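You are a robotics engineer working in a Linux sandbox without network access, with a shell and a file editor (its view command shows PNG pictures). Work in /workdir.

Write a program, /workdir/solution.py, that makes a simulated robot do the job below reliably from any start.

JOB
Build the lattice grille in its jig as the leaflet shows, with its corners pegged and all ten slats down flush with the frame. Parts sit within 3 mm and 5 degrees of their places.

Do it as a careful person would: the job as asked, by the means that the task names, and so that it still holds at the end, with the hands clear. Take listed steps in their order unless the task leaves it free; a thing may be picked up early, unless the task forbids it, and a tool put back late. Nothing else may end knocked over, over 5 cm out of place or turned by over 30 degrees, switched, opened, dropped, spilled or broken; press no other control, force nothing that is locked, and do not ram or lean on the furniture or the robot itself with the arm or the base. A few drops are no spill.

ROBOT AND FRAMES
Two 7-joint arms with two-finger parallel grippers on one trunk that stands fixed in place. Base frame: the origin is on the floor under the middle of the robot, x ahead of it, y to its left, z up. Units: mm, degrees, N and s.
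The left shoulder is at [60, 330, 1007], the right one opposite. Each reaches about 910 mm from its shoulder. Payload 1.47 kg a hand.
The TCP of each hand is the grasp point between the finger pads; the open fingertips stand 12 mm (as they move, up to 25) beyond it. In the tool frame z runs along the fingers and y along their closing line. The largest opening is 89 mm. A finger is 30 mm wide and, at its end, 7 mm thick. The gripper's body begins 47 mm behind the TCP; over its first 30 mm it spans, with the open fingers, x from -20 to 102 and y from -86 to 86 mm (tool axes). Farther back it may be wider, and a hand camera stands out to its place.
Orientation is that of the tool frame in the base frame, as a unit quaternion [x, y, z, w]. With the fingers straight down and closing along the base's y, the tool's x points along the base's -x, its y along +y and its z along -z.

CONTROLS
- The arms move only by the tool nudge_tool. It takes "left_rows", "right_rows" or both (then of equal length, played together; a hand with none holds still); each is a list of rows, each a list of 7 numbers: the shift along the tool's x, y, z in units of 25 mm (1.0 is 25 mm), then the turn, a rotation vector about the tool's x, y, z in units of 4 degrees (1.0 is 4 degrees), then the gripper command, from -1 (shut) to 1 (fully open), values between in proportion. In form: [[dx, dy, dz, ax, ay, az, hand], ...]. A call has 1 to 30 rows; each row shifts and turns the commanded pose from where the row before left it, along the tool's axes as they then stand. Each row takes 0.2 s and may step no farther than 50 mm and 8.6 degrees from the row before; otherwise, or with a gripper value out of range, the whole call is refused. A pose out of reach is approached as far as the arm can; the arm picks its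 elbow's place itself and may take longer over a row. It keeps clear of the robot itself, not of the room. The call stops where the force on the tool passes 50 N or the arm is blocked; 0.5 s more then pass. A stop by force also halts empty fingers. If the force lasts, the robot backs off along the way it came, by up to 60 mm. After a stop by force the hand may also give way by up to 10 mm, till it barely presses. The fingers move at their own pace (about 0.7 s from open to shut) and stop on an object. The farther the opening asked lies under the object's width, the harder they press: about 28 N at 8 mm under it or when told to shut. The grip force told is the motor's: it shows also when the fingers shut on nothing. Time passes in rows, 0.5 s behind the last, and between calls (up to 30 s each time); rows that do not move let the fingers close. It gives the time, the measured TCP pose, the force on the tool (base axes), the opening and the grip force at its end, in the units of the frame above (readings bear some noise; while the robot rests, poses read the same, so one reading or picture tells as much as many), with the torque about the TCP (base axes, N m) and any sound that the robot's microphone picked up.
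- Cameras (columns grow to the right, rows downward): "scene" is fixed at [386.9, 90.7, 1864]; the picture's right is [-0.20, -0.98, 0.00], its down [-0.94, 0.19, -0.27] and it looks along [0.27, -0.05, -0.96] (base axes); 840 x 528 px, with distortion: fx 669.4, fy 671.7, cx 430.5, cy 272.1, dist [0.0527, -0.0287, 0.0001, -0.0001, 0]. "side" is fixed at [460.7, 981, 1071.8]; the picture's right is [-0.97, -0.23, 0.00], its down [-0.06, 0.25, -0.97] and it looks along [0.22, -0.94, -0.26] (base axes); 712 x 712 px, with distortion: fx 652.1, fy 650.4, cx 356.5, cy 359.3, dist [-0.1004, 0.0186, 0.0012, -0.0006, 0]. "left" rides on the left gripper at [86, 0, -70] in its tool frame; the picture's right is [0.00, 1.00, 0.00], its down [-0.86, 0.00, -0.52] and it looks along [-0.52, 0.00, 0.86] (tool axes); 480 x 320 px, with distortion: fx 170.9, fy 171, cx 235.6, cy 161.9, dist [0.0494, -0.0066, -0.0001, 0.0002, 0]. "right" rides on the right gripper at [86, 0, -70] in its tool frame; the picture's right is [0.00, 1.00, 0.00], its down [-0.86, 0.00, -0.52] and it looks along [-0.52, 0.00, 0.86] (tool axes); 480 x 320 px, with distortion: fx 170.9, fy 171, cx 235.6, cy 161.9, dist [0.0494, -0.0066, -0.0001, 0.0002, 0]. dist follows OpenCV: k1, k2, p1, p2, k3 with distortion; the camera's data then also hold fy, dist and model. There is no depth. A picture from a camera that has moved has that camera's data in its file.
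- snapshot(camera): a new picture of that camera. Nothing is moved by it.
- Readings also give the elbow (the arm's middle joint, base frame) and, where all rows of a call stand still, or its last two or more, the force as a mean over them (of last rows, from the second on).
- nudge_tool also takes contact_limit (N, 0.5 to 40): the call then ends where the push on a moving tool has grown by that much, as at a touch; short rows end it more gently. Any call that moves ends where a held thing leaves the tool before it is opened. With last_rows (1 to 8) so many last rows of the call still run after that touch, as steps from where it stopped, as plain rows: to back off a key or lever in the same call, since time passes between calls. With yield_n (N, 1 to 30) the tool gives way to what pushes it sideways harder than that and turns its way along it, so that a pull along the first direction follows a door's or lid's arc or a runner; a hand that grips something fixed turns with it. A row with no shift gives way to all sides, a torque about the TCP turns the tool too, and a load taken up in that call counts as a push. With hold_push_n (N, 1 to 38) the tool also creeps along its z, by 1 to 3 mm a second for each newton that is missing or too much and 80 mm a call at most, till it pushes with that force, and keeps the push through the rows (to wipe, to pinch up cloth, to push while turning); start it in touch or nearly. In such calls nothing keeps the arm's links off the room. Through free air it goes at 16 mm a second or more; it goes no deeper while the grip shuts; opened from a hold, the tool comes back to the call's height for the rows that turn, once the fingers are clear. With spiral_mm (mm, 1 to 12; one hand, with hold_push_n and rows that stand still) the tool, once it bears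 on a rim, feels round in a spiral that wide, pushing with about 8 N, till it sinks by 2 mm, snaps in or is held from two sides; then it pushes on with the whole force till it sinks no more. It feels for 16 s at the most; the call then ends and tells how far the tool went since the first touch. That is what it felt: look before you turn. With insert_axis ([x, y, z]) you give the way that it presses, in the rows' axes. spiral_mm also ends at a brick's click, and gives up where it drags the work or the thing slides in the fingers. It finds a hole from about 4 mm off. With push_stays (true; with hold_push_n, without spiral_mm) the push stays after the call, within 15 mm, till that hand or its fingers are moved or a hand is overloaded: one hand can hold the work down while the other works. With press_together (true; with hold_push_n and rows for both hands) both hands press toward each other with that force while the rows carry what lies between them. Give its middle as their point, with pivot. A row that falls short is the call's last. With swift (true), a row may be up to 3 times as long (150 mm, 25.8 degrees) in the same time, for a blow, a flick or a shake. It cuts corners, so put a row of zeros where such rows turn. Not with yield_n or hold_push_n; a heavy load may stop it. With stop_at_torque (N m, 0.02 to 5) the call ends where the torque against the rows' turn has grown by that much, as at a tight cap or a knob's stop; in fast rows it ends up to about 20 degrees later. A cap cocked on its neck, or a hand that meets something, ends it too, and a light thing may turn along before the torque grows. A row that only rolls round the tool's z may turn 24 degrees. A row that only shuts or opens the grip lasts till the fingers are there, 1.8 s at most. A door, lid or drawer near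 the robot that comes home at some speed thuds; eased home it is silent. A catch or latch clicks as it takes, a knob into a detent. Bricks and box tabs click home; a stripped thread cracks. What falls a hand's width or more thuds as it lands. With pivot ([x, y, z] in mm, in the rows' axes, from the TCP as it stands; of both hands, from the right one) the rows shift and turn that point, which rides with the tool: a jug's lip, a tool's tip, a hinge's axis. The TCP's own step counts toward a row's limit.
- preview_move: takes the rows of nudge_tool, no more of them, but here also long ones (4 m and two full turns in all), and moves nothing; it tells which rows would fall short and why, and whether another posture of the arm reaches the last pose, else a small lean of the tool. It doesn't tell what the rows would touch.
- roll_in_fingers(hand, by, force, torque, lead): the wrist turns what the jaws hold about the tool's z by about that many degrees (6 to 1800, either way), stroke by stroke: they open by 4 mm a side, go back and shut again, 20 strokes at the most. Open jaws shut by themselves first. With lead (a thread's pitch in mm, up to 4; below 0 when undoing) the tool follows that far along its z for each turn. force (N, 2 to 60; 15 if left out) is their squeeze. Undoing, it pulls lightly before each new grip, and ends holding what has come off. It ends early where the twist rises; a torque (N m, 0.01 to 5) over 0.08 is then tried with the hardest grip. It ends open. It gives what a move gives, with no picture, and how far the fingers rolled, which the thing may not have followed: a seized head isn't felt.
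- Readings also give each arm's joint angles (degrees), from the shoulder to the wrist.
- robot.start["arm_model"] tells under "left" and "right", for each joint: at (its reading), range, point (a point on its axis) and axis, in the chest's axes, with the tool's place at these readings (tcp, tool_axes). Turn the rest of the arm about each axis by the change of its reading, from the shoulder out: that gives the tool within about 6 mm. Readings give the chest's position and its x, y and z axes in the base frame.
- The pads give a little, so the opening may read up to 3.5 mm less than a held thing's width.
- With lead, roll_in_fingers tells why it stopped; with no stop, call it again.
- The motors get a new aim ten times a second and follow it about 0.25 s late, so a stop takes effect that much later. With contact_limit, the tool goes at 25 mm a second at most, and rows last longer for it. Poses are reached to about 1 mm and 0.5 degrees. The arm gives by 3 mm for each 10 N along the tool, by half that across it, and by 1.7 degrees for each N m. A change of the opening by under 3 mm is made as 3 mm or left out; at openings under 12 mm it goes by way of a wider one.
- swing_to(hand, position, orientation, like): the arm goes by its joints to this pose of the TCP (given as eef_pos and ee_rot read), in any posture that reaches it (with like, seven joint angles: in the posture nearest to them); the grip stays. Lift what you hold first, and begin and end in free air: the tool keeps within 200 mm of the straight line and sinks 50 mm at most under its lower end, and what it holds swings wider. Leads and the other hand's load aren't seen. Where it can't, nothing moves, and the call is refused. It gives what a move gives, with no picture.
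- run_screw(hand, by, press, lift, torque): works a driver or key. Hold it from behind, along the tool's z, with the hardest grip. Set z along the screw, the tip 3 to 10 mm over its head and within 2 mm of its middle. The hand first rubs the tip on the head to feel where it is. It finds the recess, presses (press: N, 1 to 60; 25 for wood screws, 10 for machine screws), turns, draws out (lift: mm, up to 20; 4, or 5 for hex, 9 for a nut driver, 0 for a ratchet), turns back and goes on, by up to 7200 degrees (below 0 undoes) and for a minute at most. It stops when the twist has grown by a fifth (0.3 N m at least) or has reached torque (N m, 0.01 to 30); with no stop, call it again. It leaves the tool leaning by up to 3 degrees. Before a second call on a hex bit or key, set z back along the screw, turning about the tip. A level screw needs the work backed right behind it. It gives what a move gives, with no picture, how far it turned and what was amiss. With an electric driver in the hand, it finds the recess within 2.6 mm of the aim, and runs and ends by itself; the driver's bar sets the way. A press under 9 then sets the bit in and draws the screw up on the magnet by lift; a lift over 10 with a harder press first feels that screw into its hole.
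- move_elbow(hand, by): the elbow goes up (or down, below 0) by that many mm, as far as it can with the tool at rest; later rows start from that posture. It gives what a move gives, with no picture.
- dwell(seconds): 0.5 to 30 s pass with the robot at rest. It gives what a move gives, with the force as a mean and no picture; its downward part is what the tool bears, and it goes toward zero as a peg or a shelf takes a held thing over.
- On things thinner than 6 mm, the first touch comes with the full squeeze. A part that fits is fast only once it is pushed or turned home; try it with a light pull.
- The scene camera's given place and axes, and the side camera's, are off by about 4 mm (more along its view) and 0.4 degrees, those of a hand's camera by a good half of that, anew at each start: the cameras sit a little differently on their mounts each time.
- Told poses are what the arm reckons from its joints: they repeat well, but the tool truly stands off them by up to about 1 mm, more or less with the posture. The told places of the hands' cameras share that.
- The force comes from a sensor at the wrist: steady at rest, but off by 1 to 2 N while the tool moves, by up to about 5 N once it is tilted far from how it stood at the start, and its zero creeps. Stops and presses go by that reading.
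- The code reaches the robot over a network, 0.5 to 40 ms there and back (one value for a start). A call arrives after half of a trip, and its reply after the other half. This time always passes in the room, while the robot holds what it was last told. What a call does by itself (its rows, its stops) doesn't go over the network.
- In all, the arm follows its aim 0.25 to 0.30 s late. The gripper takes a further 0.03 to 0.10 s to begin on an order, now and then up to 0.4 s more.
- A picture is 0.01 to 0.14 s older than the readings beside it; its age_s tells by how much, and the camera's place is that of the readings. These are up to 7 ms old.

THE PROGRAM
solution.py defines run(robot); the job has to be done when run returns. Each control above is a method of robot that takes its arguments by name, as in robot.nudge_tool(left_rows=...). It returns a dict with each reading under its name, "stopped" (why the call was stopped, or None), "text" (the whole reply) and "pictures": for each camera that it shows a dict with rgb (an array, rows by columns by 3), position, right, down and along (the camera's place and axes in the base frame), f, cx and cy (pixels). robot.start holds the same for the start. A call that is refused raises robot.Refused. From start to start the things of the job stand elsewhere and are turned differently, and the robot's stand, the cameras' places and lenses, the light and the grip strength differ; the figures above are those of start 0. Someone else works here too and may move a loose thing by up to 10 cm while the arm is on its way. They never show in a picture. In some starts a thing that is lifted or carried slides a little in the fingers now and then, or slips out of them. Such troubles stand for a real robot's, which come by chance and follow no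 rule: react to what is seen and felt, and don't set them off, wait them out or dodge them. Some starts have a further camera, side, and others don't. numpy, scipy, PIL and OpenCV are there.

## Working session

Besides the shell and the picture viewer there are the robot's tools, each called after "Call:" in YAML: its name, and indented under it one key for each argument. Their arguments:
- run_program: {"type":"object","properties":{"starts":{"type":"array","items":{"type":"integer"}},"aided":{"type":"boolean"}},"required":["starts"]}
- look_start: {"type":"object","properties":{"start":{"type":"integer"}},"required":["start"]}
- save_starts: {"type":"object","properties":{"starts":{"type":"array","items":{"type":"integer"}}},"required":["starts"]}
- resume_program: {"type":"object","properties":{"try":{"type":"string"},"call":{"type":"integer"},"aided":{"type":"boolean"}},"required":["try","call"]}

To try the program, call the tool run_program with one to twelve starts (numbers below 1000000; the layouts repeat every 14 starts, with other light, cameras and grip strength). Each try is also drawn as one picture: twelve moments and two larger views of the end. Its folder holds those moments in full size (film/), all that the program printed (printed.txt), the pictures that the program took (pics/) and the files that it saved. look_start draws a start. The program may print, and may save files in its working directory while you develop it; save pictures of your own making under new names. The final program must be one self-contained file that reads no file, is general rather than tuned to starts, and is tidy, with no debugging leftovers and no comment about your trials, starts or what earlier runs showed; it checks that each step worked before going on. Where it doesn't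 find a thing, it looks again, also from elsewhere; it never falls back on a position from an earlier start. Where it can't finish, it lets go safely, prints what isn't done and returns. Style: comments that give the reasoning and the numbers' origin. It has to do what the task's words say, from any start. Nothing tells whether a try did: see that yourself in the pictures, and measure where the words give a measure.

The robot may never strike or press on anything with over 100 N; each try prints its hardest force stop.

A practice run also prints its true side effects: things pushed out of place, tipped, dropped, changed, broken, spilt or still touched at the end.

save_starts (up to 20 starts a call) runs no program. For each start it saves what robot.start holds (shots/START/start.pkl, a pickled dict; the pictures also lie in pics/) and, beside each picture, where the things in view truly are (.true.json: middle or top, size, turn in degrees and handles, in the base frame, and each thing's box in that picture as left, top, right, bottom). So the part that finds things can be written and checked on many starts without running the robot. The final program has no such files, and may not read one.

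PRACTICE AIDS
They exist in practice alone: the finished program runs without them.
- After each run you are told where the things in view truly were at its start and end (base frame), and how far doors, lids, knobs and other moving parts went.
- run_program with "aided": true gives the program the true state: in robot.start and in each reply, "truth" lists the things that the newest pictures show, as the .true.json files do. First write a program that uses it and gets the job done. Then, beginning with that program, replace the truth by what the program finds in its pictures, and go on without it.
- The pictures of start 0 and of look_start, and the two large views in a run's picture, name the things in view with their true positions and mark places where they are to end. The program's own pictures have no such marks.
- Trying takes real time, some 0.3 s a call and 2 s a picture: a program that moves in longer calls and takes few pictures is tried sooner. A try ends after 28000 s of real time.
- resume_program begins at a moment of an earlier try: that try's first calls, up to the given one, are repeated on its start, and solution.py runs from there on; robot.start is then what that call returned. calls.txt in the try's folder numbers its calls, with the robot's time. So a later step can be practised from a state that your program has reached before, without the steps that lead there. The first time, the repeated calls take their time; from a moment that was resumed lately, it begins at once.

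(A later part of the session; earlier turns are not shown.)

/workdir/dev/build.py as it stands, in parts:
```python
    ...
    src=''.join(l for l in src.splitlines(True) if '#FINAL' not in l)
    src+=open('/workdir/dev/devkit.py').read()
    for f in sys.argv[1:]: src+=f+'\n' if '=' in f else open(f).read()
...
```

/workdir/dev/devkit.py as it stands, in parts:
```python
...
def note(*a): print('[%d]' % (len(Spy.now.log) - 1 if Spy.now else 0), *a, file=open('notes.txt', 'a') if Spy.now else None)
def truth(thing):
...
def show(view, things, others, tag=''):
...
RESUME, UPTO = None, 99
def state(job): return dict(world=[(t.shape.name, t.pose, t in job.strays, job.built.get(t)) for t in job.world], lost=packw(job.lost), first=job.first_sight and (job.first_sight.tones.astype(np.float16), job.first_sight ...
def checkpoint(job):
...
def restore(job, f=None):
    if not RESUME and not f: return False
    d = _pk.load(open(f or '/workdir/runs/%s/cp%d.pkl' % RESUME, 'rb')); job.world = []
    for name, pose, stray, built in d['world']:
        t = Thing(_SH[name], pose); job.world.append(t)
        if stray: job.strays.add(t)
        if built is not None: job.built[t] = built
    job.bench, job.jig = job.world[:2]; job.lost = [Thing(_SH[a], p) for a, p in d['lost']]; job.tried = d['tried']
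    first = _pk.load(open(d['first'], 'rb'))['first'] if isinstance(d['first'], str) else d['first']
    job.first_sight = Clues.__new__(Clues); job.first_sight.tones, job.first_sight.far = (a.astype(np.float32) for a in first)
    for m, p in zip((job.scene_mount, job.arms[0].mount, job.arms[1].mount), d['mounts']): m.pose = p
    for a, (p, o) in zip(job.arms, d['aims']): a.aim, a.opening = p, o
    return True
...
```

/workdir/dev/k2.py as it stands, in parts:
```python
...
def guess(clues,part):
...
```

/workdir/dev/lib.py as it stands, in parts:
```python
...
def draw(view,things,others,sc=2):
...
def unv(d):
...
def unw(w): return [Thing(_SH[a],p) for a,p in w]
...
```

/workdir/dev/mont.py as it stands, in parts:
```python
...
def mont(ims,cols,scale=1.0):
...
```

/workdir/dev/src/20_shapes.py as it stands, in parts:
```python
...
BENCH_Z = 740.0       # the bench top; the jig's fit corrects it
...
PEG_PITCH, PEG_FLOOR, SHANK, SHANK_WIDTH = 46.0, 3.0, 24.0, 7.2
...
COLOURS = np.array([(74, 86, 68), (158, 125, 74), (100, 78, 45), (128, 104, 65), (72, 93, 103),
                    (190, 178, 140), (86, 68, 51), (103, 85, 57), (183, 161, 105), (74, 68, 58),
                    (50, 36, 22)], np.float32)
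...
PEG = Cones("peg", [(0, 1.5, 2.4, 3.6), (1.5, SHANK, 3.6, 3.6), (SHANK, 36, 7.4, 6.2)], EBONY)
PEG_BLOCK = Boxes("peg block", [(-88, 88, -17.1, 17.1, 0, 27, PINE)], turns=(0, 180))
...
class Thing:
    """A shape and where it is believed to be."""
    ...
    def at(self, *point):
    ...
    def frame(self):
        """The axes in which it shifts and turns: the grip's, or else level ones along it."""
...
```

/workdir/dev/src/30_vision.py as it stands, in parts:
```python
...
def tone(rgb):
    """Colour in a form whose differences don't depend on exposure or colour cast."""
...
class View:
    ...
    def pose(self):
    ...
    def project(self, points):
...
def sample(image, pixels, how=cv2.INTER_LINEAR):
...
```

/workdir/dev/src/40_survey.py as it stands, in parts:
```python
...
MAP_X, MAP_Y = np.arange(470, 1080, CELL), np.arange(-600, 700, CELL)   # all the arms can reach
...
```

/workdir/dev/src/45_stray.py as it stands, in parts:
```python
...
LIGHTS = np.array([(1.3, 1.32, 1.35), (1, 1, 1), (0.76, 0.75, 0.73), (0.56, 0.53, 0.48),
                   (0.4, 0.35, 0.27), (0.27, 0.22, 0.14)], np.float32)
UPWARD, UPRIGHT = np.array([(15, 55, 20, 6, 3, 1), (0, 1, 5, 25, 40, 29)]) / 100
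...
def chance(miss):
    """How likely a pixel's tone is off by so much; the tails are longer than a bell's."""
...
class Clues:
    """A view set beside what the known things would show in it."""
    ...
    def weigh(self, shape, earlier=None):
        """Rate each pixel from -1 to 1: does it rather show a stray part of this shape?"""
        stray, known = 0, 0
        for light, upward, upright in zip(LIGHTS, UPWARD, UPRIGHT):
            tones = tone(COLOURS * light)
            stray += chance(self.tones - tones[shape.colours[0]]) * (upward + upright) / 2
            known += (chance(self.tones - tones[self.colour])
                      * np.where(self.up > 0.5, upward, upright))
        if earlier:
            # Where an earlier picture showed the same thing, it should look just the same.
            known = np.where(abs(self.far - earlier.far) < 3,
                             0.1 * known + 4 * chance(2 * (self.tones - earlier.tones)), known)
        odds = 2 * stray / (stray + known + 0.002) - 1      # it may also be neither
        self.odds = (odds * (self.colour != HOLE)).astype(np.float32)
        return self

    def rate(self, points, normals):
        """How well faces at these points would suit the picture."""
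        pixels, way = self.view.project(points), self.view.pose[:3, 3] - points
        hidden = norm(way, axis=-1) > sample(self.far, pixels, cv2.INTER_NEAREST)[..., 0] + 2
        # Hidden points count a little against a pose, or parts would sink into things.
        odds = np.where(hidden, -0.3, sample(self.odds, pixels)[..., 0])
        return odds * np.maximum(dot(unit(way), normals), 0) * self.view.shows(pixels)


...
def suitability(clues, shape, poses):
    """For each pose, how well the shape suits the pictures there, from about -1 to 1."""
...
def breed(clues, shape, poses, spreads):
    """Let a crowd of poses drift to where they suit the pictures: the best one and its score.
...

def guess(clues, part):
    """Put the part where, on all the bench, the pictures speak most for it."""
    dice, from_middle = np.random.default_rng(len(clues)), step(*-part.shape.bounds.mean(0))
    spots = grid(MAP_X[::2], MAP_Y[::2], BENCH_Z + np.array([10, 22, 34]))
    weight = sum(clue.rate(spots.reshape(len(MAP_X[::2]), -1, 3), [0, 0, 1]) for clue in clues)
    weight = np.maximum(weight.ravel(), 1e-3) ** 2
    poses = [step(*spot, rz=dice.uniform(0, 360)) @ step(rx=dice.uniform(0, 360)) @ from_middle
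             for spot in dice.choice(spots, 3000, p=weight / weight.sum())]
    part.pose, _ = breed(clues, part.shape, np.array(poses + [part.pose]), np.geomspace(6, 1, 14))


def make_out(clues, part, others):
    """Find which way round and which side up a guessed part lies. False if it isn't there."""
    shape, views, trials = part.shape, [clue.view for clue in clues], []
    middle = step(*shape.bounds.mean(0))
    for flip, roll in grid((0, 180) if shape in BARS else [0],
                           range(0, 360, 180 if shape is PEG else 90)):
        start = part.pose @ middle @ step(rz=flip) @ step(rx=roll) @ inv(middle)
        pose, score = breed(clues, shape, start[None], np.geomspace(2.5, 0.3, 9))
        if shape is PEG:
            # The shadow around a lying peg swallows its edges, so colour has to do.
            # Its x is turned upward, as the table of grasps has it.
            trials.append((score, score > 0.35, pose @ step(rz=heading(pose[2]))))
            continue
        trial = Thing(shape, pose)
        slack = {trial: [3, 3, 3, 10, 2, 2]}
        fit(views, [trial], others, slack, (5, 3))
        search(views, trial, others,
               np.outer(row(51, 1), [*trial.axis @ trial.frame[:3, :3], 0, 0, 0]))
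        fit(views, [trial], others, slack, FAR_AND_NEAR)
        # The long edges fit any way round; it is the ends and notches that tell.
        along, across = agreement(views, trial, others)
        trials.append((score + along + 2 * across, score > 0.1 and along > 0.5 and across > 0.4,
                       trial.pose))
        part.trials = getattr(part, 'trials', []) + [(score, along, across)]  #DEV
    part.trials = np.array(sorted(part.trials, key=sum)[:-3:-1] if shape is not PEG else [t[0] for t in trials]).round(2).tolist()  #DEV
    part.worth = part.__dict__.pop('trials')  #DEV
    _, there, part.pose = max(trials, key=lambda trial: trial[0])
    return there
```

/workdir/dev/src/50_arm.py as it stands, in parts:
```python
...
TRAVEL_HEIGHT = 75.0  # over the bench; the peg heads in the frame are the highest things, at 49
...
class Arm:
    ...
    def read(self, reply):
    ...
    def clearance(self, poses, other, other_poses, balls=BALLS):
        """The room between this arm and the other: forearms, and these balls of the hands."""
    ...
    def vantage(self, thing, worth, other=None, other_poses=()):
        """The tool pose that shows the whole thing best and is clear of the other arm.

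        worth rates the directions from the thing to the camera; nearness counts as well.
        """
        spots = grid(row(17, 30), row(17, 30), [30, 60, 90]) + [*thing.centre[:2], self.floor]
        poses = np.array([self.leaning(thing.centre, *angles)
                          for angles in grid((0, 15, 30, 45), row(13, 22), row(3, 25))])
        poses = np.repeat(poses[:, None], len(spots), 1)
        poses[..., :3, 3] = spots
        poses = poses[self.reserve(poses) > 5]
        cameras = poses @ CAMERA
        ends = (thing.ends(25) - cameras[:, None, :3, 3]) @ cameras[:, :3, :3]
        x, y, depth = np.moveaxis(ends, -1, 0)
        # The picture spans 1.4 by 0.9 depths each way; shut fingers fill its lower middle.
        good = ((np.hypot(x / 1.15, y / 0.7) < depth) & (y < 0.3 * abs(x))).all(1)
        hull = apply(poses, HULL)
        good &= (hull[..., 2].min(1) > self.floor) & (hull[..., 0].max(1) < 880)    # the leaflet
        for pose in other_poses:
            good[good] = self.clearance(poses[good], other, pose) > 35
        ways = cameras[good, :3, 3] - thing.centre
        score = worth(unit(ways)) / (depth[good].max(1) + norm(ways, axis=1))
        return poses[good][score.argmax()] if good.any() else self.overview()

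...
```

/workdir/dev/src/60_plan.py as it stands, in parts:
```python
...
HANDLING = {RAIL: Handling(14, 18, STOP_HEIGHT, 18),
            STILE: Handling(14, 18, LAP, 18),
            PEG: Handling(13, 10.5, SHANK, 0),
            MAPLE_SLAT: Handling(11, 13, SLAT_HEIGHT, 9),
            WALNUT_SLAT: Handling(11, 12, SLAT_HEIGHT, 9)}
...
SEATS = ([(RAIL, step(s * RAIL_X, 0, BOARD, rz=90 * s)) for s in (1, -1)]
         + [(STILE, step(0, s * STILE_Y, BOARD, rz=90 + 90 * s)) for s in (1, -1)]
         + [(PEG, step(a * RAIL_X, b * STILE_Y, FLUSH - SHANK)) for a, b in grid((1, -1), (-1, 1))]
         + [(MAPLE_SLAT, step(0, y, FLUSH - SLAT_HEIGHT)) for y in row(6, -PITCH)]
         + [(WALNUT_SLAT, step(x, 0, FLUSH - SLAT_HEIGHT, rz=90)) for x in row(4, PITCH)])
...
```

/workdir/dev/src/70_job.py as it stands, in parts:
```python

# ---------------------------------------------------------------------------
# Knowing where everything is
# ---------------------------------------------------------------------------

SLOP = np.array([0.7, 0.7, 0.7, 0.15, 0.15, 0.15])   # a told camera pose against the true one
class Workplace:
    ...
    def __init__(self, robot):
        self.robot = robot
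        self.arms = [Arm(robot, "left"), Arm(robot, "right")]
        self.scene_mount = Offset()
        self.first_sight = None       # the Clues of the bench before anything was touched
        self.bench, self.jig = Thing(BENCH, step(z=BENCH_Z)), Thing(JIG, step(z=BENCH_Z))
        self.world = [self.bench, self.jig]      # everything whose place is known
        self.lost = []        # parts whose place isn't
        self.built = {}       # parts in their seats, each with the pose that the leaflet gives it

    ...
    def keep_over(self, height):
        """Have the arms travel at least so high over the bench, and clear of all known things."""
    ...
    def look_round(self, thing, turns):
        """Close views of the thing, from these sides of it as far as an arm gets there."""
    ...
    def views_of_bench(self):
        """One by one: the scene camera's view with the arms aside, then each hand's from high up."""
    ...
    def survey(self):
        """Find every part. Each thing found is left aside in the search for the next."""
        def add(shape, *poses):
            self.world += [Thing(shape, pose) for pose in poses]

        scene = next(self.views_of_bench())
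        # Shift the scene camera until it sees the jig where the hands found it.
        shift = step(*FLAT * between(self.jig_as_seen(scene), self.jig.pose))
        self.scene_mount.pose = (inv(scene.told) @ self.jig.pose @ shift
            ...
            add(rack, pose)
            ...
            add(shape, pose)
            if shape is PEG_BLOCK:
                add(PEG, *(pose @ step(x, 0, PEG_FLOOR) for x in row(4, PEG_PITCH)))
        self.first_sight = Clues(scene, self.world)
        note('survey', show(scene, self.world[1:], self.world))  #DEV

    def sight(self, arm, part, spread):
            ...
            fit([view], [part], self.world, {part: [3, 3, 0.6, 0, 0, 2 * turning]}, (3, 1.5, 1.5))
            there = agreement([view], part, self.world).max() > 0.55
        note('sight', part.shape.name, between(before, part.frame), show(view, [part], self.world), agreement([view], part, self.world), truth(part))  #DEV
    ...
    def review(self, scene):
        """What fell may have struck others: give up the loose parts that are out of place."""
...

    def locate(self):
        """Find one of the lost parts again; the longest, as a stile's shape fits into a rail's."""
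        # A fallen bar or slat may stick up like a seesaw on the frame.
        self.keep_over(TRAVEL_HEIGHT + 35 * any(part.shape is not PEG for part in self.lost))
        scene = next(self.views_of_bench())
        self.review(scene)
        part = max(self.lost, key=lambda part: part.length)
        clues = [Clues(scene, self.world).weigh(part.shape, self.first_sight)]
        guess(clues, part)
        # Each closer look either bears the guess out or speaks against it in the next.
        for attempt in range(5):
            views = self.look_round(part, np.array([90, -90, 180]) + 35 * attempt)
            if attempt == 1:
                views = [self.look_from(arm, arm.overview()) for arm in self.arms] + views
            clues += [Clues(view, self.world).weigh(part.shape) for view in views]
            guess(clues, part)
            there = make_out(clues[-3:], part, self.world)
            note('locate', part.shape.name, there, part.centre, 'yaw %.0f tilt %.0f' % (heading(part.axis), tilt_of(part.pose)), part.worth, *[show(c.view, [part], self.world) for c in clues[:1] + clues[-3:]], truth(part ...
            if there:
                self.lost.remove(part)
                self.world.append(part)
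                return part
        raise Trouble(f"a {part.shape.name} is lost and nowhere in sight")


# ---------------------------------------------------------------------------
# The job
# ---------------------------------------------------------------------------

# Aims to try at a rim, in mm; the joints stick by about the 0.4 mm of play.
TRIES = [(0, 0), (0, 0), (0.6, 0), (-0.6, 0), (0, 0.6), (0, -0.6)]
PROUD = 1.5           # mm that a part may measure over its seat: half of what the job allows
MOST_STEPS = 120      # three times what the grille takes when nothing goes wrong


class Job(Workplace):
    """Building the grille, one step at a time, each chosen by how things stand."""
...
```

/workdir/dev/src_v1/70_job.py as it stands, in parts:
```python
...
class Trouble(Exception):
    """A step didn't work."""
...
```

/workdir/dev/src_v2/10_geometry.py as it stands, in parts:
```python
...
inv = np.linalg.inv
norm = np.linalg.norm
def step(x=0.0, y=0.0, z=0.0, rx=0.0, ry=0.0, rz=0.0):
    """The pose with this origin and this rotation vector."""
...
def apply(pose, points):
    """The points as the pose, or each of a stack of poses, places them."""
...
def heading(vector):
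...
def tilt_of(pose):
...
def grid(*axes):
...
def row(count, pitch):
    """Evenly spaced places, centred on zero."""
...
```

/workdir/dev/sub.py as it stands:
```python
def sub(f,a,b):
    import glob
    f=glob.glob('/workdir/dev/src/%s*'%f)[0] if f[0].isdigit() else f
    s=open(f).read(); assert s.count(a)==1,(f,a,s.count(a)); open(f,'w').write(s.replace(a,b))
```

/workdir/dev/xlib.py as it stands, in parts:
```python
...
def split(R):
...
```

```bash
cd /workdir/dev && sed -i 's/self.world).max() > 0.55/self.world).max() > 0.5/' src/70_job.py && cat > d7.py <<'E'
# collect cases: scene view, world, first, true pose (by make_out with all views)
from lib import *
cases=[]
for r in '017_start6 018_start5 019_start7 019_start8'.split():
    D=pickle.load(open(f'/workdir/runs/{r}/drops.pkl','rb')); extra=[]
    first=Clues(unv(D[0]['first'][0]),unw(D[0]['first'][1]))
    for i,d in enumerate(D):
        w=unw(d['world'])+extra; V=[unv(v) for v in d['views']]; sh=[s for s in HANDLING if s.name==d['name']][0]
        C=[Clues(V[0],w).weigh(sh,first)]+[Clues(v,w).weigh(sh) for v in V[1:]]
        p=Thing(sh,step(600,0,900)); guess(C,p); ok=make_out(C[1:],p,w); t=d['truth']
        print(r,i,sh.name,ok,p.centre,round(tilt_of(p.pose)),p.worth,'err',t and p.centre-t['centre'],flush=True)
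        cases.append(dict(tag=f'{r}.{i}',views=d['views'],world=[(t.shape.name,t.pose) for t in w],name=sh.name,first=(first.tones,first.far),pose=p.pose,ok=ok))
        extra.append(p)
pickle.dump(cases,open('out/cases.pkl','wb'))
E
timeout 570 python d7.py; python - <<'E'
import pickle,glob
for f in sorted(glob.glob('/workdir/dev/out/case_*')):
    d=pickle.load(open(f,'rb')); print(f,d['name'],d['pose'][:3,3].round(1),[(t['centre'],t['yaw']) for t in d['truth'] if d['name'] in t['name']])
E
```

```text
017_start6 0 maple slat True [ 754.62 -162.71  778.05] 51 [[1.07, 0.97, 0.93], [1.06, 0.97, 0.93]] err [ 0.62 -0.71  0.05]
017_start6 1 maple slat True [ 712.41 -156.76  778.28] 89 [[1.08, 0.91, 0.88], [1.08, 0.91, 0.88]] err [ 0.41 -0.76  0.28]
017_start6 2 maple slat False [ 701.56 -250.02  766.64] 102 [[0.5, 0.5, 0.56], [0.71, 0.47, 0.22]] err [ 1.56 -1.02  2.64]
017_start6 3 maple slat True [ 638.95 -234.32  757.99] 91 [[1.14, 0.94, 0.9], [1.14, 0.94, 0.89]] err [ 0.95 -0.32 -0.01]
017_start6 4 maple slat True [ 676.43 -161.46  775.48] 83 [[0.68, 0.89, 0.83], [0.87, 0.75, 0.25]] err [ 0.43 -0.46 -0.52]
017_start6 5 maple slat True [ 602.42 -136.43  773.66] 100 [[0.83, 0.95, 0.88], [0.98, 0.8, 0.29]] err [ 1.42 -0.43  0.66]
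018_start5 0 peg True [ 612.31 -104.9   758.2 ] 19 [0.65, 0.57] err None
018_start5 1 peg True [600.7   18.82 747.45] 94 [0.85, 0.57] err None
018_start5 2 peg True [581.95 -42.22 757.72] 11 [0.59, 0.56] err [-0.05  0.78 -0.28]
018_start5 3 peg True [610.37 105.97 753.61] 115 [0.89, 0.69] err [-0.63 -0.03  1.61]
018_start5 4 walnut slat True [677.28 116.45 784.64] 12 [[0.6, 0.71, 0.45], [0.6, 0.71, 0.45]] err [-0.72 -1.55  0.64]
018_start5 5 walnut slat True [675.89 220.92 748.67] 91 [[1.01, 0.95, 0.69], [1.01, 0.95, 0.69]] err [-0.11 -1.08 -0.33]
018_start5 6 walnut slat True [696.42  47.66 784.32] 85 [[0.8, 0.67, 0.47], [0.81, 0.39, 0.25]] err [-0.58 -1.34  0.32]
018_start5 7 walnut slat True [664.3  353.03 766.15] 0 [[0.62, 0.95, 0.51], [0.62, 0.95, 0.51]] err [ 1.3  -1.97  0.15]
018_start5 8 maple slat True [ 731.37 -208.27  765.63] 1 [[0.7, 0.93, 0.66], [0.81, 0.79, 0.31]] err [ 0.37 -0.27 -0.37]
018_start5 9 maple slat True [ 594.91 -187.92  757.32] 88 [[1.19, 0.89, 0.86], [1.2, 0.88, 0.86]] err [0.91 0.08 0.32]
019_start7 0 rail False [742.79 148.9  768.99] 94 [[0.47, 0.42, 0.54], [0.49, 0.6, 0.29]] err [ 2.79  1.9  -4.01]
019_start7 1 rail False [681.29  54.26 765.6 ] 168 [[0.32, 0.68, 0.13], [0.32, 0.56, 0.12]] err [-28.71 -55.74  -3.4 ]
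019_start7 2 stile True [ 779.55 -169.79  759.93] 5 [[0.58, 0.98, 0.96], [0.71, 0.88, 0.63]] err [-0.45 -0.79 -0.07]
019_start7 3 peg True [603.56  18.13 750.38] 107 [0.85, 0.69] err None
019_start7 4 peg True [557.16  55.63 780.86] 165 [0.52, 0.56] err None
019_start7 5 walnut slat True [724.14 227.16 743.64] 90 [[0.78, 0.98, 0.96], [0.78, 0.98, 0.96]] err [ 0.14 -0.84 -0.36]
019_start7 6 maple slat True [ 746.16 -130.84  775.71] 83 [[1.07, 0.81, 0.79], [1.07, 0.81, 0.79]] err [ 0.16 -0.84 -1.29]
019_start8 0 rail True [671.8  169.44 768.84] 28 [[0.57, 0.84, 0.94], [0.43, 0.74, 0.57]] err [-1.2  -0.56 -0.16]
019_start8 1 rail False [699.28 205.07 756.46] 12 [[0.62, 0.56, 0.12], [0.61, 0.51, 0.04]] err [-0.72  0.07 -1.54]
019_start8 2 stile True [ 793.37 -306.55  754.06] 0 [[0.79, 0.96, 0.91], [0.81, 0.85, 0.6]] err [-0.63 -0.55  0.06]
019_start8 3 peg True [ 650.93 -103.66  752.62] 73 [0.98, 0.95] err None
019_start8 4 peg True [586.77  76.16 745.83] 86 [0.83, 0.57] err None
019_start8 5 walnut slat True [721.42 150.77 780.65] 89 [[0.18, 0.81, 0.79], [0.18, 0.73, 0.64]] err [  33.42 -306.23   22.65]
019_start8 6 maple slat True [ 706.42 -161.67  766.89] 95 [[0.98, 0.94, 0.87], [1.07, 0.75, 0.31]] err [-0.58 -0.67 -0.11]
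/workdir/dev/out/case_020_start2_1.pkl stile [ 823.8 -280.   773.2] [([818.0, -278.0, 754.0], -93.0), ([926.0, -300.0, 754.0], -56.0)]
/workdir/dev/out/case_020_start3_1.pkl stile [ 841.9 -274.8  740.4] [([735.0, 145.0, 763.0], 180.0), ([842.0, -274.0, 754.0], -87.0)]
/workdir/dev/out/case_020_start3_2.pkl maple slat [ 719.8 -245.5  778.9] [([567.0, -238.0, 758.0], -92.0), ([605.0, -240.0, 758.0], -92.0), ([643.0, -241.0, 758.0], -92.0), ([681.0, -243.0, 758.0], -92.0), ([720.0, -244.0, 758.0], -92.0), ([734.0, 103.0, 765.0], 180.0)]
```

```bash
cd /workdir/dev && cat > d8.py <<'E'
# scene-only guesses on the collected cases
from lib import *
import time
cases=pickle.load(open('out/cases.pkl','rb'))
for f,c in (('020_start2_1',(818,-278,754)),('020_start3_1',(842,-274,754)),('020_start3_2',(720,-244,758))):
    d=pickle.load(open(f'out/case_{f}.pkl','rb')); cases.append(dict(tag=f,views=[d['view']],world=d['world'],name=d['name'],first=d['first'],c=np.array(c)))
def load(d):
    w=unw(d['world']); sh=[s for s in HANDLING if s.name==d['name']][0]; first=Clues.__new__(Clues); first.tones,first.far=d['first']
    return w,sh,first,[unv(v) for v in d['views']],d['c'] if 'c' in d else Thing(sh,d['pose']).centre
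if __name__=='__main__':
  for d in cases:
    w,sh,first,V,c=load(d); C=[Clues(V[0],w).weigh(sh,first)]; line='%s %s'%(d['tag'],sh.name[:3]); t0=time.process_time()
    for k in range(3):
        p=Thing(sh,step(600,0,900)); guess(C,p); line+=' | %3.0f mm %.2f'%(norm(p.centre-c),suitability(C,sh,p.pose[None])[0])
        C[0].doubt(p)
    print(line,'%.1fs'%((time.process_time()-t0)/3),flush=True)
E
cat > /tmp/e.py <<'E'
import sys; sys.path.insert(0,'/workdir/dev')
from sub import sub
sub('45','''    def rate(self, points, normals):''','''    def doubt(self, part):
        """Let the pixels that spoke for a wrong guess count for less."""
        around = apply(part.pose, grid(*(part.shape.bounds + [[-6], [6]]).T))
        patch = cv2.fillConvexPoly(np.zeros(self.far.shape, np.uint8), cv2.convexHull(
            self.view.project(around).round().astype(np.int32)), 1)
        self.odds -= 0.6 * np.maximum(self.odds, 0) * patch

    def rate(self, points, normals):''')
E
python /tmp/e.py; timeout 570 python d8.py
```

```text
017_start6.0 map |   6 mm 1.38 |   9 mm 0.55 |   6 mm 0.21 0.3s
017_start6.1 map |   3 mm 1.36 |   5 mm 0.54 |   5 mm 0.21 0.3s
017_start6.2 map |  24 mm 0.98 | 100 mm 0.50 |  11 mm 0.34 0.3s
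017_start6.3 map |   2 mm 1.39 | 122 mm 0.62 |  15 mm 0.51 0.3s
017_start6.4 map |  15 mm 0.98 |  57 mm 0.54 |  96 mm 0.27 0.3s
017_start6.5 map |  18 mm 1.13 |  24 mm 0.40 | 139 mm 0.53 0.3s
018_start5.0 peg |   8 mm 0.58 |   7 mm 0.22 |   6 mm 0.09 0.3s
018_start5.1 peg |   2 mm 0.85 |   4 mm 0.34 |   8 mm 0.13 0.3s
018_start5.2 peg |  10 mm 0.54 |   8 mm 0.21 |  64 mm 0.23 0.3s
018_start5.3 peg |   4 mm 0.94 |  10 mm 0.37 |  96 mm 0.17 0.3s
018_start5.4 wal |  13 mm 0.74 |  14 mm 0.27 |  13 mm 0.11 0.3s
018_start5.5 wal |   5 mm 1.18 |   7 mm 0.46 |  85 mm 0.33 0.3s
018_start5.6 wal |   8 mm 1.25 |  11 mm 0.49 |  15 mm 0.19 0.3s
018_start5.7 wal |  11 mm 0.51 | 303 mm 0.39 | 319 mm 0.34 0.3s
018_start5.8 map |   6 mm 0.91 | 282 mm 0.41 | 242 mm 0.42 0.3s
018_start5.9 map |   5 mm 1.41 |   4 mm 0.56 | 261 mm 0.42 0.3s
019_start7.0 rai |  15 mm 0.85 |   7 mm 0.30 |  14 mm 0.09 0.3s
019_start7.1 rai |   8 mm 0.85 |  68 mm 0.47 |  12 mm 0.33 0.3s
019_start7.2 sti |   9 mm 0.94 | 312 mm 0.59 |   7 mm 0.37 0.3s
019_start7.3 peg |   9 mm 0.71 | 113 mm 0.43 |  98 mm 0.37 0.3s
019_start7.4 peg |   3 mm 0.58 | 103 mm 0.41 | 110 mm 0.35 0.3s
019_start7.5 wal |  59 mm 1.02 | 157 mm 0.65 |  62 mm 0.35 0.3s
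019_start7.6 map |   3 mm 1.40 | 213 mm 1.10 |   4 mm 0.56 0.3s
019_start8.0 rai |   6 mm 1.13 |  15 mm 0.44 |  19 mm 0.19 0.3s
019_start8.1 rai |  15 mm 0.98 |  62 mm 0.46 |  19 mm 0.35 0.3s
019_start8.2 sti |   5 mm 1.08 | 516 mm 0.68 |   8 mm 0.39 0.3s
019_start8.3 peg |   5 mm 0.96 |   5 mm 0.38 |   3 mm 0.15 0.3s
019_start8.4 peg |   7 mm 0.92 |   9 mm 0.36 | 188 mm 0.22 0.3s
019_start8.5 wal |   4 mm 1.07 |   9 mm 0.42 |   8 mm 0.16 0.3s
019_start8.6 map |   6 mm 1.32 |   2 mm 0.51 | 254 mm 0.44 0.3s
020_start2_1 sti |  12 mm 1.07 |  12 mm 0.43 |   9 mm 0.15 0.3s
020_start3_1 sti |  11 mm 1.06 |  15 mm 0.38 |  21 mm 0.16 0.3s
020_start3_2 map | 363 mm 1.03 |   6 mm 0.46 | 363 mm 0.41 0.3s
```

```bash
cd /workdir/dev && cp src/45_stray.py /tmp/45_old.py && cat > /tmp/e.py <<'E'
import sys; sys.path.insert(0,'/workdir/dev')
from sub import sub
sub('45','''        """Rate each pixel from -1 to 1: does it rather show a stray part of this shape?"""
        stray, known = 0, 0
        for light, upward, upright in zip(LIGHTS, UPWARD, UPRIGHT):
            tones = tone(COLOURS * light)
            stray += chance(self.tones - tones[shape.colours[0]]) * (upward + upright) / 2
''','''        """Rate each pixel from -1 to 1: does it rather show a stray part's top, or its flank?"""
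        stray, known = 0, 0
        for light, upward, upright in zip(LIGHTS, UPWARD, UPRIGHT):
            tones = tone(COLOURS * light)
            stray += np.multiply.outer(MIX @ [upward, upright], chance(self.tones - tones[shape.colours[0]]))
''')
sub('45','''            known = np.where(abs(self.far - earlier.far) < 3,
                             0.1 * known + 4 * chance(2 * (self.tones - earlier.tones)), known)
''','''            change = self.tones - earlier.tones
            known = np.where(abs(self.far - earlier.far) < 3,
                             4 * chance(2 * change) + np.where(change[..., 0] < 0, DARK, 0.1) * known, known)
''')
sub('45','''        self.odds = (odds * (self.colour != HOLE)).astype(np.float32)''','''        self.odds = np.dstack(odds * (self.colour != HOLE)).astype(np.float32)''')
sub('45','''np.maximum(self.odds, 0) * patch''','''np.maximum(self.odds, 0) * patch[..., None]''')
sub('45','''        odds = np.where(hidden, -0.3, sample(self.odds, pixels)[..., 0])
''','''        top, flank = np.moveaxis(sample(self.odds, pixels), -1, 0)
        up = np.clip(2 * normals[..., 2] - 0.5, 0, 1)
        odds = np.where(hidden, -0.3, flank + up * (top - flank))
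''')
sub('45','''[0, 0, 1]) for clue in clues)''','''np.eye(3)[2]) for clue in clues)''')
sub('45','''TONE_SCATTER = ''','''MIX, DARK = np.eye(2), 1
TONE_SCATTER = ''')
E
python /tmp/e.py; cat > d9.py <<'E'
# margins: true score vs best false score, scene only
from d8 import *
import lib
L=[load(d) for d in cases]; CL=[Clues(l[3][0],l[0]) for l in L]
for mix,dark in ((.5,.1),(.5,1),(1,1),(1,.3),(1,.1),(.85,1)):
    lib.MIX=np.array([[mix,1-mix],[1-mix,mix]]); lib.DARK=dark; out=[]
    for d,(w,sh,first,V,c),cl in zip(cases,L,CL):
        C=[cl.weigh(sh,first)]; T=F=0
        for k in range(4):
            p=Thing(sh,step(600,0,900)); guess(C,p); s=suitability(C,sh,p.pose[None])[0]
            v=p.centre-c; hit=norm(v)<25 or (sh is not PEG and norm(v-(v@p.axis)*p.axis)<20 and norm(v)<130)
            if hit: T=max(T,s)
            else: F=max(F,s)
            for _ in range(3): cl.doubt(p)
        out.append((T,F))
    out=np.array(out); print(mix,dark,'mean',out.mean(0),'wrong first',[(cases[i]['tag'],*out[i].round(2).tolist()) for i in np.flatnonzero(out[:,1]>out[:,0]-.1)],flush=True)
E
timeout 575 python d9.py
```

```text
0.5 0.1 mean [0.96 0.35] wrong first [('019_start7.5', 0.0, 1.02), ('020_start3_2', 0.53, 1.03)]
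0.5 1 mean [0.87 0.28] wrong first [('019_start7.5', 0.0, 1.1), ('019_start8.1', 0.03, 0.92), ('020_start3_2', 0.5, 0.56)]
1 1 mean [0.9  0.27] wrong first [('018_start5.7', 0.44, 0.34), ('019_start7.5', 0.0, 1.04)]
1 0.3 mean [0.93 0.32] wrong first [('018_start5.7', 0.49, 0.51), ('019_start7.5', 0.0, 1.07), ('020_start3_2', 0.58, 0.52)]
1 0.1 mean [0.94 0.35] wrong first [('018_start5.7', 0.52, 0.56), ('019_start7.5', 0.0, 0.96), ('020_start3_2', 0.5, 0.69)]
0.85 1 mean [0.91 0.27] wrong first [('018_start5.7', 0.44, 0.37), ('019_start7.5', 0.0, 1.11)]
```

```bash
cd /workdir/dev && cat > /tmp/e.py <<'E'
import sys; sys.path.insert(0,'/workdir/dev')
from sub import sub
sub('45','''            stray += np.multiply.outer(MIX @ [upward, upright], chance(self.tones - tones[shape.colours[0]]))
''','''            stray += chance(self.tones - tones[shape.colours[0]]) * [[[upward]], [[upright]]]
''')
sub('45','''            # Where an earlier picture showed the same thing, it should look just the same.
            change = self.tones - earlier.tones
            known = np.where(abs(self.far - earlier.far) < 3,
                             4 * chance(2 * change) + np.where(change[..., 0] < 0, DARK, 0.1) * known, known)
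''','''            # Where an earlier picture showed the same thing, it should look
            # just the same, unless a new shadow falls on it.
            change = self.tones - earlier.tones
            same = 4 * chance(2 * change) + known * np.where(change[..., 0] < 0, 1, 0.1)
            known = np.where(abs(self.far - earlier.far) < 3, same, known)
''')
sub('45','''MIX, DARK = np.eye(2), 1
''','')
s=open('/workdir/dev/src/45_stray.py').read()
a=s.index('def guess('); b=s.index('def make_out(')
s=s[:a]+'''def guess(clues, part, within=np.inf):
    """Put the part where the pictures speak most for it, at most so far from its present pose."""
    dice, from_middle = np.random.default_rng(len(clues)), step(*-part.shape.bounds.mean(0))
    spots = grid(MAP_X[::2], MAP_Y[::2], BENCH_Z + np.array([10, 22, 34]))
    strips, up = spots.reshape(len(MAP_X[::2]), -1, 3), np.array([0, 0, 1])
    weight = np.maximum(sum(clue.rate(strips, up) for clue in clues).ravel(), 1e-3) ** 2
    weight *= np.where(norm((spots - part.centre)[:, :2], axis=1) < within, 1, 1e-12)
    poses = [step(*spot, rz=dice.uniform(0, 360)) @ step(rx=dice.uniform(0, 360)) @ from_middle
             for spot in dice.choice(spots, 3000, p=weight / weight.sum())]
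    part.pose, _ = breed(clues, part.shape, np.array(poses + [part.pose]), np.geomspace(6, 1, 14))


'''+s[b:]
open('/workdir/dev/src/45_stray.py','w').write(s)
E
python /tmp/e.py; cat > d10.py <<'E'
from d8 import *
sel=sys.argv[1:]; ims=[]
for d in cases[:-3]:
    if sel and d['tag'] not in sel: continue
    w,sh,first,V,c=load(d); C=[Clues(V[0],w).weigh(sh,first)]+[Clues(v,w).weigh(sh) for v in V[1:]]
    p=Thing(sh,step(600,0,900)); guess(C[:1],p); guess(C,p,60); ok=make_out(C[1:],p,w)
    print(d['tag'],sh.name[:3],d['ok'],ok,(p.centre-c).round(1),round(tilt_of(p.pose)),round(tilt_of(d['pose'])),p.worth,flush=True)
    if sel: ims+=[draw(v,[p],w,1) for v in V[1:4]]
if sel: cv2.imwrite('out/a.png',mont(ims,3))
E
timeout 575 python d10.py
```

```text
017_start6.0 map True True [-0. -0.  0.] 51 51 [[1.05, 0.97, 0.93], [1.05, 0.97, 0.93]]
017_start6.1 map True True [-0.  0. -0.] 89 89 [[1.1, 0.91, 0.89], [1.1, 0.91, 0.88]]
017_start6.2 map False True [-0.4  0.1 -2.7] 81 102 [[0.53, 0.82, 0.76], [0.68, 0.68, 0.35]]
017_start6.3 map True True [-0.  0. -0.] 91 91 [[1.11, 0.94, 0.89], [1.11, 0.94, 0.89]]
017_start6.4 map True True [ 0. -0.  0.] 83 83 [[0.68, 0.89, 0.84], [0.89, 0.75, 0.25]]
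017_start6.5 map True True [ 0. -0.  0.] 100 100 [[0.86, 0.95, 0.88], [1.0, 0.8, 0.29]]
018_start5.0 peg True True [-0.2 -2.1 -0.6] 16 19 [0.65, 0.49]
018_start5.1 peg True True [-0.2 -0.1 -0.3] 93 94 [0.81, 0.55]
018_start5.2 peg True True [ 0.7 -0.4 -0.2] 10 11 [0.6, 0.51]
018_start5.3 peg True True [ 0.1 -0.1 -0.4] 111 115 [0.88, 0.65]
018_start5.4 wal True True [ 0. -0.  0.] 12 12 [[0.68, 0.71, 0.45], [0.67, 0.71, 0.45]]
018_start5.5 wal True True [ 0.  0. -0.] 91 91 [[1.0, 0.96, 0.7], [1.0, 0.96, 0.7]]
018_start5.6 wal True True [0. 0. 0.] 85 85 [[0.86, 0.67, 0.47], [0.85, 0.67, 0.47]]
018_start5.7 wal True True [-0.  0. -0.] 0 0 [[0.71, 0.95, 0.51], [0.72, 0.96, 0.5]]
018_start5.8 map True True [-0.  0.  0.] 1 1 [[0.74, 0.93, 0.66], [0.84, 0.79, 0.31]]
018_start5.9 map True True [-0.  0.  0.] 87 88 [[1.21, 0.88, 0.86], [1.21, 0.88, 0.86]]
019_start7.0 rai False True [-2.6 -2.4  3.7] 93 94 [[0.48, 0.88, 0.93], [0.48, 0.83, 0.89]]
019_start7.1 rai False True [-0.6  5.   3.5] 93 168 [[0.43, 0.97, 0.74], [0.34, 0.86, 0.24]]
019_start7.2 sti True True [0. 0. 0.] 5 5 [[0.52, 0.98, 0.96], [0.64, 0.88, 0.63]]
019_start7.3 peg True True [-0.5 -0.3 -0.6] 103 107 [0.78, 0.62]
019_start7.4 peg True True [ 0.  -0.4  2.5] 166 165 [0.46, 0.53]
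019_start7.5 wal True True [-0.  0. -0.] 90 90 [[0.77, 0.98, 0.96], [0.77, 0.98, 0.96]]
019_start7.6 map True True [-0. -0. -0.] 83 83 [[0.97, 0.81, 0.79], [0.96, 0.81, 0.79]]
019_start8.0 rai True True [-0.  0.  0.] 28 28 [[0.53, 0.84, 0.94], [0.49, 0.45, 0.78]]
019_start8.1 rai False False [ 22.6 -10.4   1.7] 85 12 [[0.69, 0.81, 0.26], [0.46, 0.8, 0.31]]
019_start8.2 sti True True [-0.  0.  0.] 0 0 [[0.82, 0.96, 0.91], [0.83, 0.85, 0.6]]
019_start8.3 peg True True [0.1 1.  0.8] 76 73 [0.95, 0.9]
019_start8.4 peg True True [ 0.1 -0.1 -0.1] 86 86 [0.82, 0.56]
019_start8.5 wal True True [-0.2 -0.8 -0.1] 89 89 [[0.2, 0.82, 0.79], [0.2, 0.82, 0.78]]
019_start8.6 map True True [ 0. -0. -0.] 95 95 [[1.15, 0.94, 0.87], [1.14, 0.94, 0.87]]
```

```bash
cd /workdir/dev && timeout 200 python d10.py 019_start8.1 019_start7.1 && python - <<'E'
import pickle
for r in ('019_start8','019_start7'):
    D=pickle.load(open(f'/workdir/runs/{r}/drops.pkl','rb'))
    for d in D[:2]: print({k:d['truth'][k] for k in ('centre','yaw','tilt')})
E
```

```text
019_start7.1 rai False True [-0.6  5.   3.5] 93 168 [[0.43, 0.97, 0.74], [0.34, 0.86, 0.24]]
019_start8.1 rai False False [ 22.6 -10.4   1.7] 85 12 [[0.69, 0.81, 0.26], [0.46, 0.8, 0.31]]
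{'centre': [673.0, 170.0, 769.0], 'yaw': -47.0, 'tilt': 28}
{'centre': [700.0, 205.0, 758.0], 'yaw': -24.0, 'tilt': 95}
{'centre': [740.0, 147.0, 773.0], 'yaw': -61.0, 'tilt': 93}
{'centre': [710.0, 110.0, 769.0], 'yaw': -31.0, 'tilt': 3}
```

View /workdir/dev/out/a.png

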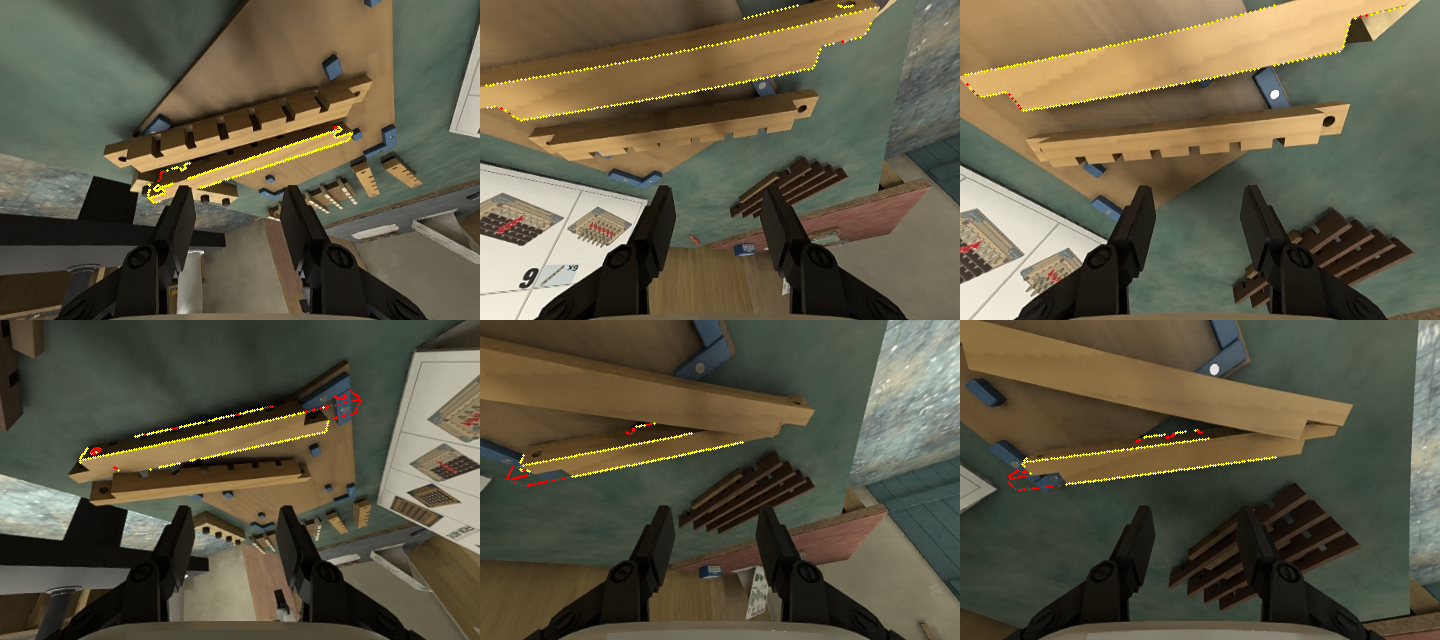

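```bash
cd /workdir/dev && python - <<'E'
import pickle,numpy as np
L=pickle.load(open('/workdir/runs/020_start2/log.pkl','rb'))
for i in range(604,611):
    n,k,r=L[i]; print(i,n,{a:(len(b) if isinstance(b,list) else b) for a,b in k.items()},r.get('left_eef_pos'),r.get('right_eef_pos'),r.get('right_joint angles'))
print(L[607][2]['text'][:700])
E
```

```text
604 nudge_tool {'contact_limit': 6, 'left_rows': 5} [730.1, 349.2, 784.4] [560.1, -459.4, 880.9] [-53.8, 19.3, 42.7, 113.0, -16.4, 54.1, -48.1]
605 nudge_tool {'left_rows': 1} [729.2, 348.6, 784.2] [560.1, -459.4, 880.9] [-53.8, 19.3, 42.7, 113.0, -16.4, 54.1, -48.1]
606 nudge_tool {'left_rows': 4} [729.7, 349.3, 816.1] [560.1, -459.4, 880.9] [-53.8, 19.3, 42.7, 113.0, -16.4, 54.1, -48.1]
607 nudge_tool {'left_rows': 13} [685.6, 56.1, 853.6] [560.1, -459.4, 880.9] [-53.8, 19.2, 42.7, 113.0, -16.4, 54.1, -48.1]
608 nudge_tool {'right_rows': 24} [685.5, 55.8, 854.0] [497.8, -64.3, 878.3] [-7.6, 25.7, 55.7, 113.0, -53.3, 68.4, -40.5]
609 dwell {'seconds': 1.0} [685.5, 55.6, 854.0] [497.7, -64.3, 878.5] [-7.7, 25.6, 55.7, 113.0, -53.3, 68.4, -40.5]
610 dwell {'seconds': 0.8} [685.5, 55.7, 854.0] [497.7, -64.3, 878.5] [-7.7, 25.6, 55.7, 113.0, -53.3, 68.4, -40.5]
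time: 948.6
left_eef_pos: [685.6, 56.1, 853.6]
left_ee_rot: [0.704, 0.705, 0.063, -0.064]
left_wrist_force: [0.8, 0.6, -0.8]
left_torque: [-0.05, 0.1, 0.05]
left_finger_gap: 7.9
left_finger_force: 28.3
left_joint angles: [35.7, 59.1, -20.6, 47.6, 8.4, 79.6, 112.3]
left_elbow: [295.1, 183.0, 1114.9]
right_eef_pos: [560.1, -459.4, 880.9]
right_ee_rot: [0.923, 0.384, -0.003, 0.001]
right_wrist_force: [0.6, -0.1, -0.1]
right_torque: [0.02, 0.08, 0.0]
right_finger_gap: 18.8
right_finger_force: 0.1
right_joint angles: [-53.8, 19.2, 42.7, 113.0, -16.4, 54.1, -48.1]
right_elbow: [167.1, -416.1, 1271.2]
left joints allow a turn about the tool's z of: [300.0, -70.0]
chest position: [-0.1, 0.1, 1007.0]
```

```bash
cd /workdir/dev && cat > /tmp/e.py <<'E'
import sys; sys.path.insert(0,'/workdir/dev')
from sub import sub
sub('50','''        for pose in other_poses:
            good[good] = self.clearance(poses[good], other, pose) > 35
''','''        for pose, share in itertools.product(other_poses, (0, 0.15, 0.3, 0.5)):
            on_the_way = poses[good]
            on_the_way[:, :3, 3] += share * (self.aim - on_the_way)[:, :3, 3]
            good[good] = self.clearance(on_the_way, other, pose) > 35
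''')
s=open('/workdir/dev/src/70_job.py').read()
a=s.index('    def locate(self):'); b=s.index('''

# ---------------------------------------------------------------------------
# The job''')
s=s[:a]+'''    def locate(self):
        """Find one of the lost parts again; the longest, as a stile's shape fits into a rail's."""
        def clues(views, earlier=None):
            return [Clues(view, self.world).weigh(part.shape, earlier) for view in views]

        # A fallen bar or slat may stick up like a seesaw on the frame.
        self.keep_over(TRAVEL_HEIGHT + 35 * any(part.shape is not PEG for part in self.lost))
        overviews = self.views_of_bench()
        scene = next(overviews)
        self.review(scene)
        part = max(self.lost, key=lambda part: part.length)
        wide = clues([scene], self.first_sight)
        for attempt in range(10):
            if attempt == 5:
                wide += clues(overviews)
            # The scene camera has two votes: it alone knows how the bench looked at first.
            guess(wide[:1] + wide, part)
            suspect = Thing(part.shape, part.pose)
            close = clues(self.look_round(part, np.array([90, -90, 180]) + 35 * attempt))
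            guess(wide[:1] + close, part, within=60)
            there = make_out(close, part, self.world)
            note('locate', part.shape.name, there, part.centre, 'yaw %.0f tilt %.0f' % (heading(part.axis), tilt_of(part.pose)), part.worth, *[show(c.view, [part], self.world) for c in wide[:1] + close], truth(part))  #DEV
            if there:
                break
            for clue in wide:
                clue.doubt(suspect)
        else:
            raise Trouble(f"a {part.shape.name} is lost and nowhere in sight")
        if part.shape is PEG and tilt_of(part.pose) < 30:
            # Its head alone shows its lean badly, but in a hole it can only stand upright.
            part.pose = next((hole for hole in self.holes
                              if norm(apply(inv(hole), part.at(0, 0, SHANK))[:2]) < 4), part.pose)
        self.lost.remove(part)
        self.world.append(part)
        return part
'''+s[b:]
open('/workdir/dev/src/70_job.py','w').write(s)
sub('70','''        self.built = {} ''','''        self.holes = []       # the poses of a peg in each hole of the block and the frame
        self.built = {} ''')
sub('70','''                add(PEG, *(pose @ step(x, 0, PEG_FLOOR) for x in row(4, PEG_PITCH)))
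''','''                self.holes = [pose @ step(x, 0, PEG_FLOOR) for x in row(4, PEG_PITCH)]
                add(PEG, *self.holes)
        self.holes += [self.jig.pose @ seat for shape, seat in SEATS if shape is PEG]
''')
sub('/workdir/dev/devkit.py',"tried=job.tried,","tried=job.tried, holes=job.holes,")
sub('/workdir/dev/devkit.py',"job.tried = d['tried']","job.tried = d['tried']; job.holes = d.get('holes') or [t.pose @ step(x, 0, PEG_FLOOR) for t in job.world if t.shape is PEG_BLOCK for x in row(4, PEG_PITCH)] + [job.jig.pose @ q for k, q in SEATS if k is PEG]")
E
python /tmp/e.py; grep -h "checkpoint" ../runs/020_start2/notes.txt | awk '{printf "%s(%s) ",$4,$6}'; python build.py "RESUME='020_start3',330" "DROP={'maple':1}" UPTO=11
```

```text
46(0) 60(0) 89(1) 121(2) 131(2) 144(2) 174(3) 190(3) 220(4) 251(5) 282(6) 313(7) 344(8) 376(9) 407(10) 438(11) 469(12) 500(13) 558(14) 565(14) 595(14) 636(15) 642(15) 1942 lines
```

Call:
resume_program:
  try: "020_start3"
  call: 330
  aided: true

```text
start 3: the program ran to its end; ended at 1065 s after 281 calls; force stops 0; side effects: none; picture: runs/021_start3/film.png
truly, at the start (base frame, mm): long frame rail middle [714.0, 220.0, 754.0], turned 5.0 degrees; short frame stile middle [825.0, -312.0, 754.0], turned -89.0 degrees; long frame rail middle [716.0, 297.0, 754.0], turned 1.0 degrees; short frame stile middle [877.0, -274.0, 754.0], turned -89.0 degrees; maple slat middle [567.0, -238.0, 758.0], turned -92.0 degrees; maple slat middle [605.0, -240.0, 758.0], turned -92.0 degrees; maple slat middle [643.0, -241.0, 758.0], turned -92.0 degrees; maple slat middle [681.0, -243.0, 758.0], turned -92.0 degrees; maple slat middle [719.0, -244.0, 758.0], turned -92.0 degrees; maple slat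 middle [757.0, -246.0, 758.0], turned -92.0 degrees; walnut slat middle [693.0, 484.0, 758.0], turned -19.0 degrees; walnut slat middle [681.0, 448.0, 758.0], turned -19.0 degrees; walnut slat middle [669.0, 412.0, 758.0], turned -19.0 degrees; walnut slat middle [656.0, 376.0, 758.0], turned -19.0 degrees; corner peg middle [570.0, 111.0, 761.0], turned -101.0 degrees; corner peg middle [561.0, 66.0, 761.0], turned -101.0 degrees
truly, at the end (base frame, mm): long frame rail middle [826.0, 19.0, 763.0], turned 90.0 degrees; short frame stile middle [735.0, 145.0, 763.0], turned 180.0 degrees; long frame rail middle [643.0, 20.0, 763.0], turned -90.0 degrees; short frame stile middle [734.0, -105.0, 763.0], turned 0.0 degrees; maple slat middle [568.0, -238.0, 758.0], turned -93.0 degrees; maple slat middle [606.0, -240.0, 758.0], turned -93.0 degrees; maple slat middle [644.0, -241.0, 758.0], turned -92.0 degrees; maple slat middle [735.0, 37.0, 765.0], turned 180.0 degrees; maple slat middle [735.0, 70.0, 765.0], turned 0.0 degrees; maple slat middle [735.0, 104.0, 765.0], turned 0.0 degrees; walnut slat middle [693.0, 484.0, 758.0], turned -19.0 degrees; walnut slat middle [681.0, 448.0, 758.0], turned -19.0 degrees; walnut slat middle [669.0, 412.0, 758.0], turned -19.0 degrees; walnut slat middle [656.0, 376.0, 758.0], turned -19.0 degrees; corner peg middle [643.0, 145.0, 771.0], turned -179.0 degrees; corner peg middle [643.0, -105.0, 771.0], turned -180.0 degrees
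Setback: the maple slat has slipped out of the fingers.
Setback: the maple slat can't be made out in the fingers.
Setback: the maple slat has slipped out of the fingers.
Setback: the maple slat has slipped out of the fingers.
Setback: the maple slat has slipped out of the fingers.
Setback: the maple slat has slipped out of the fingers.
Not finished: the peg is not in its seat.
Not built in: 3 x maple slat.
Not built in: 4 x walnut slat.
```

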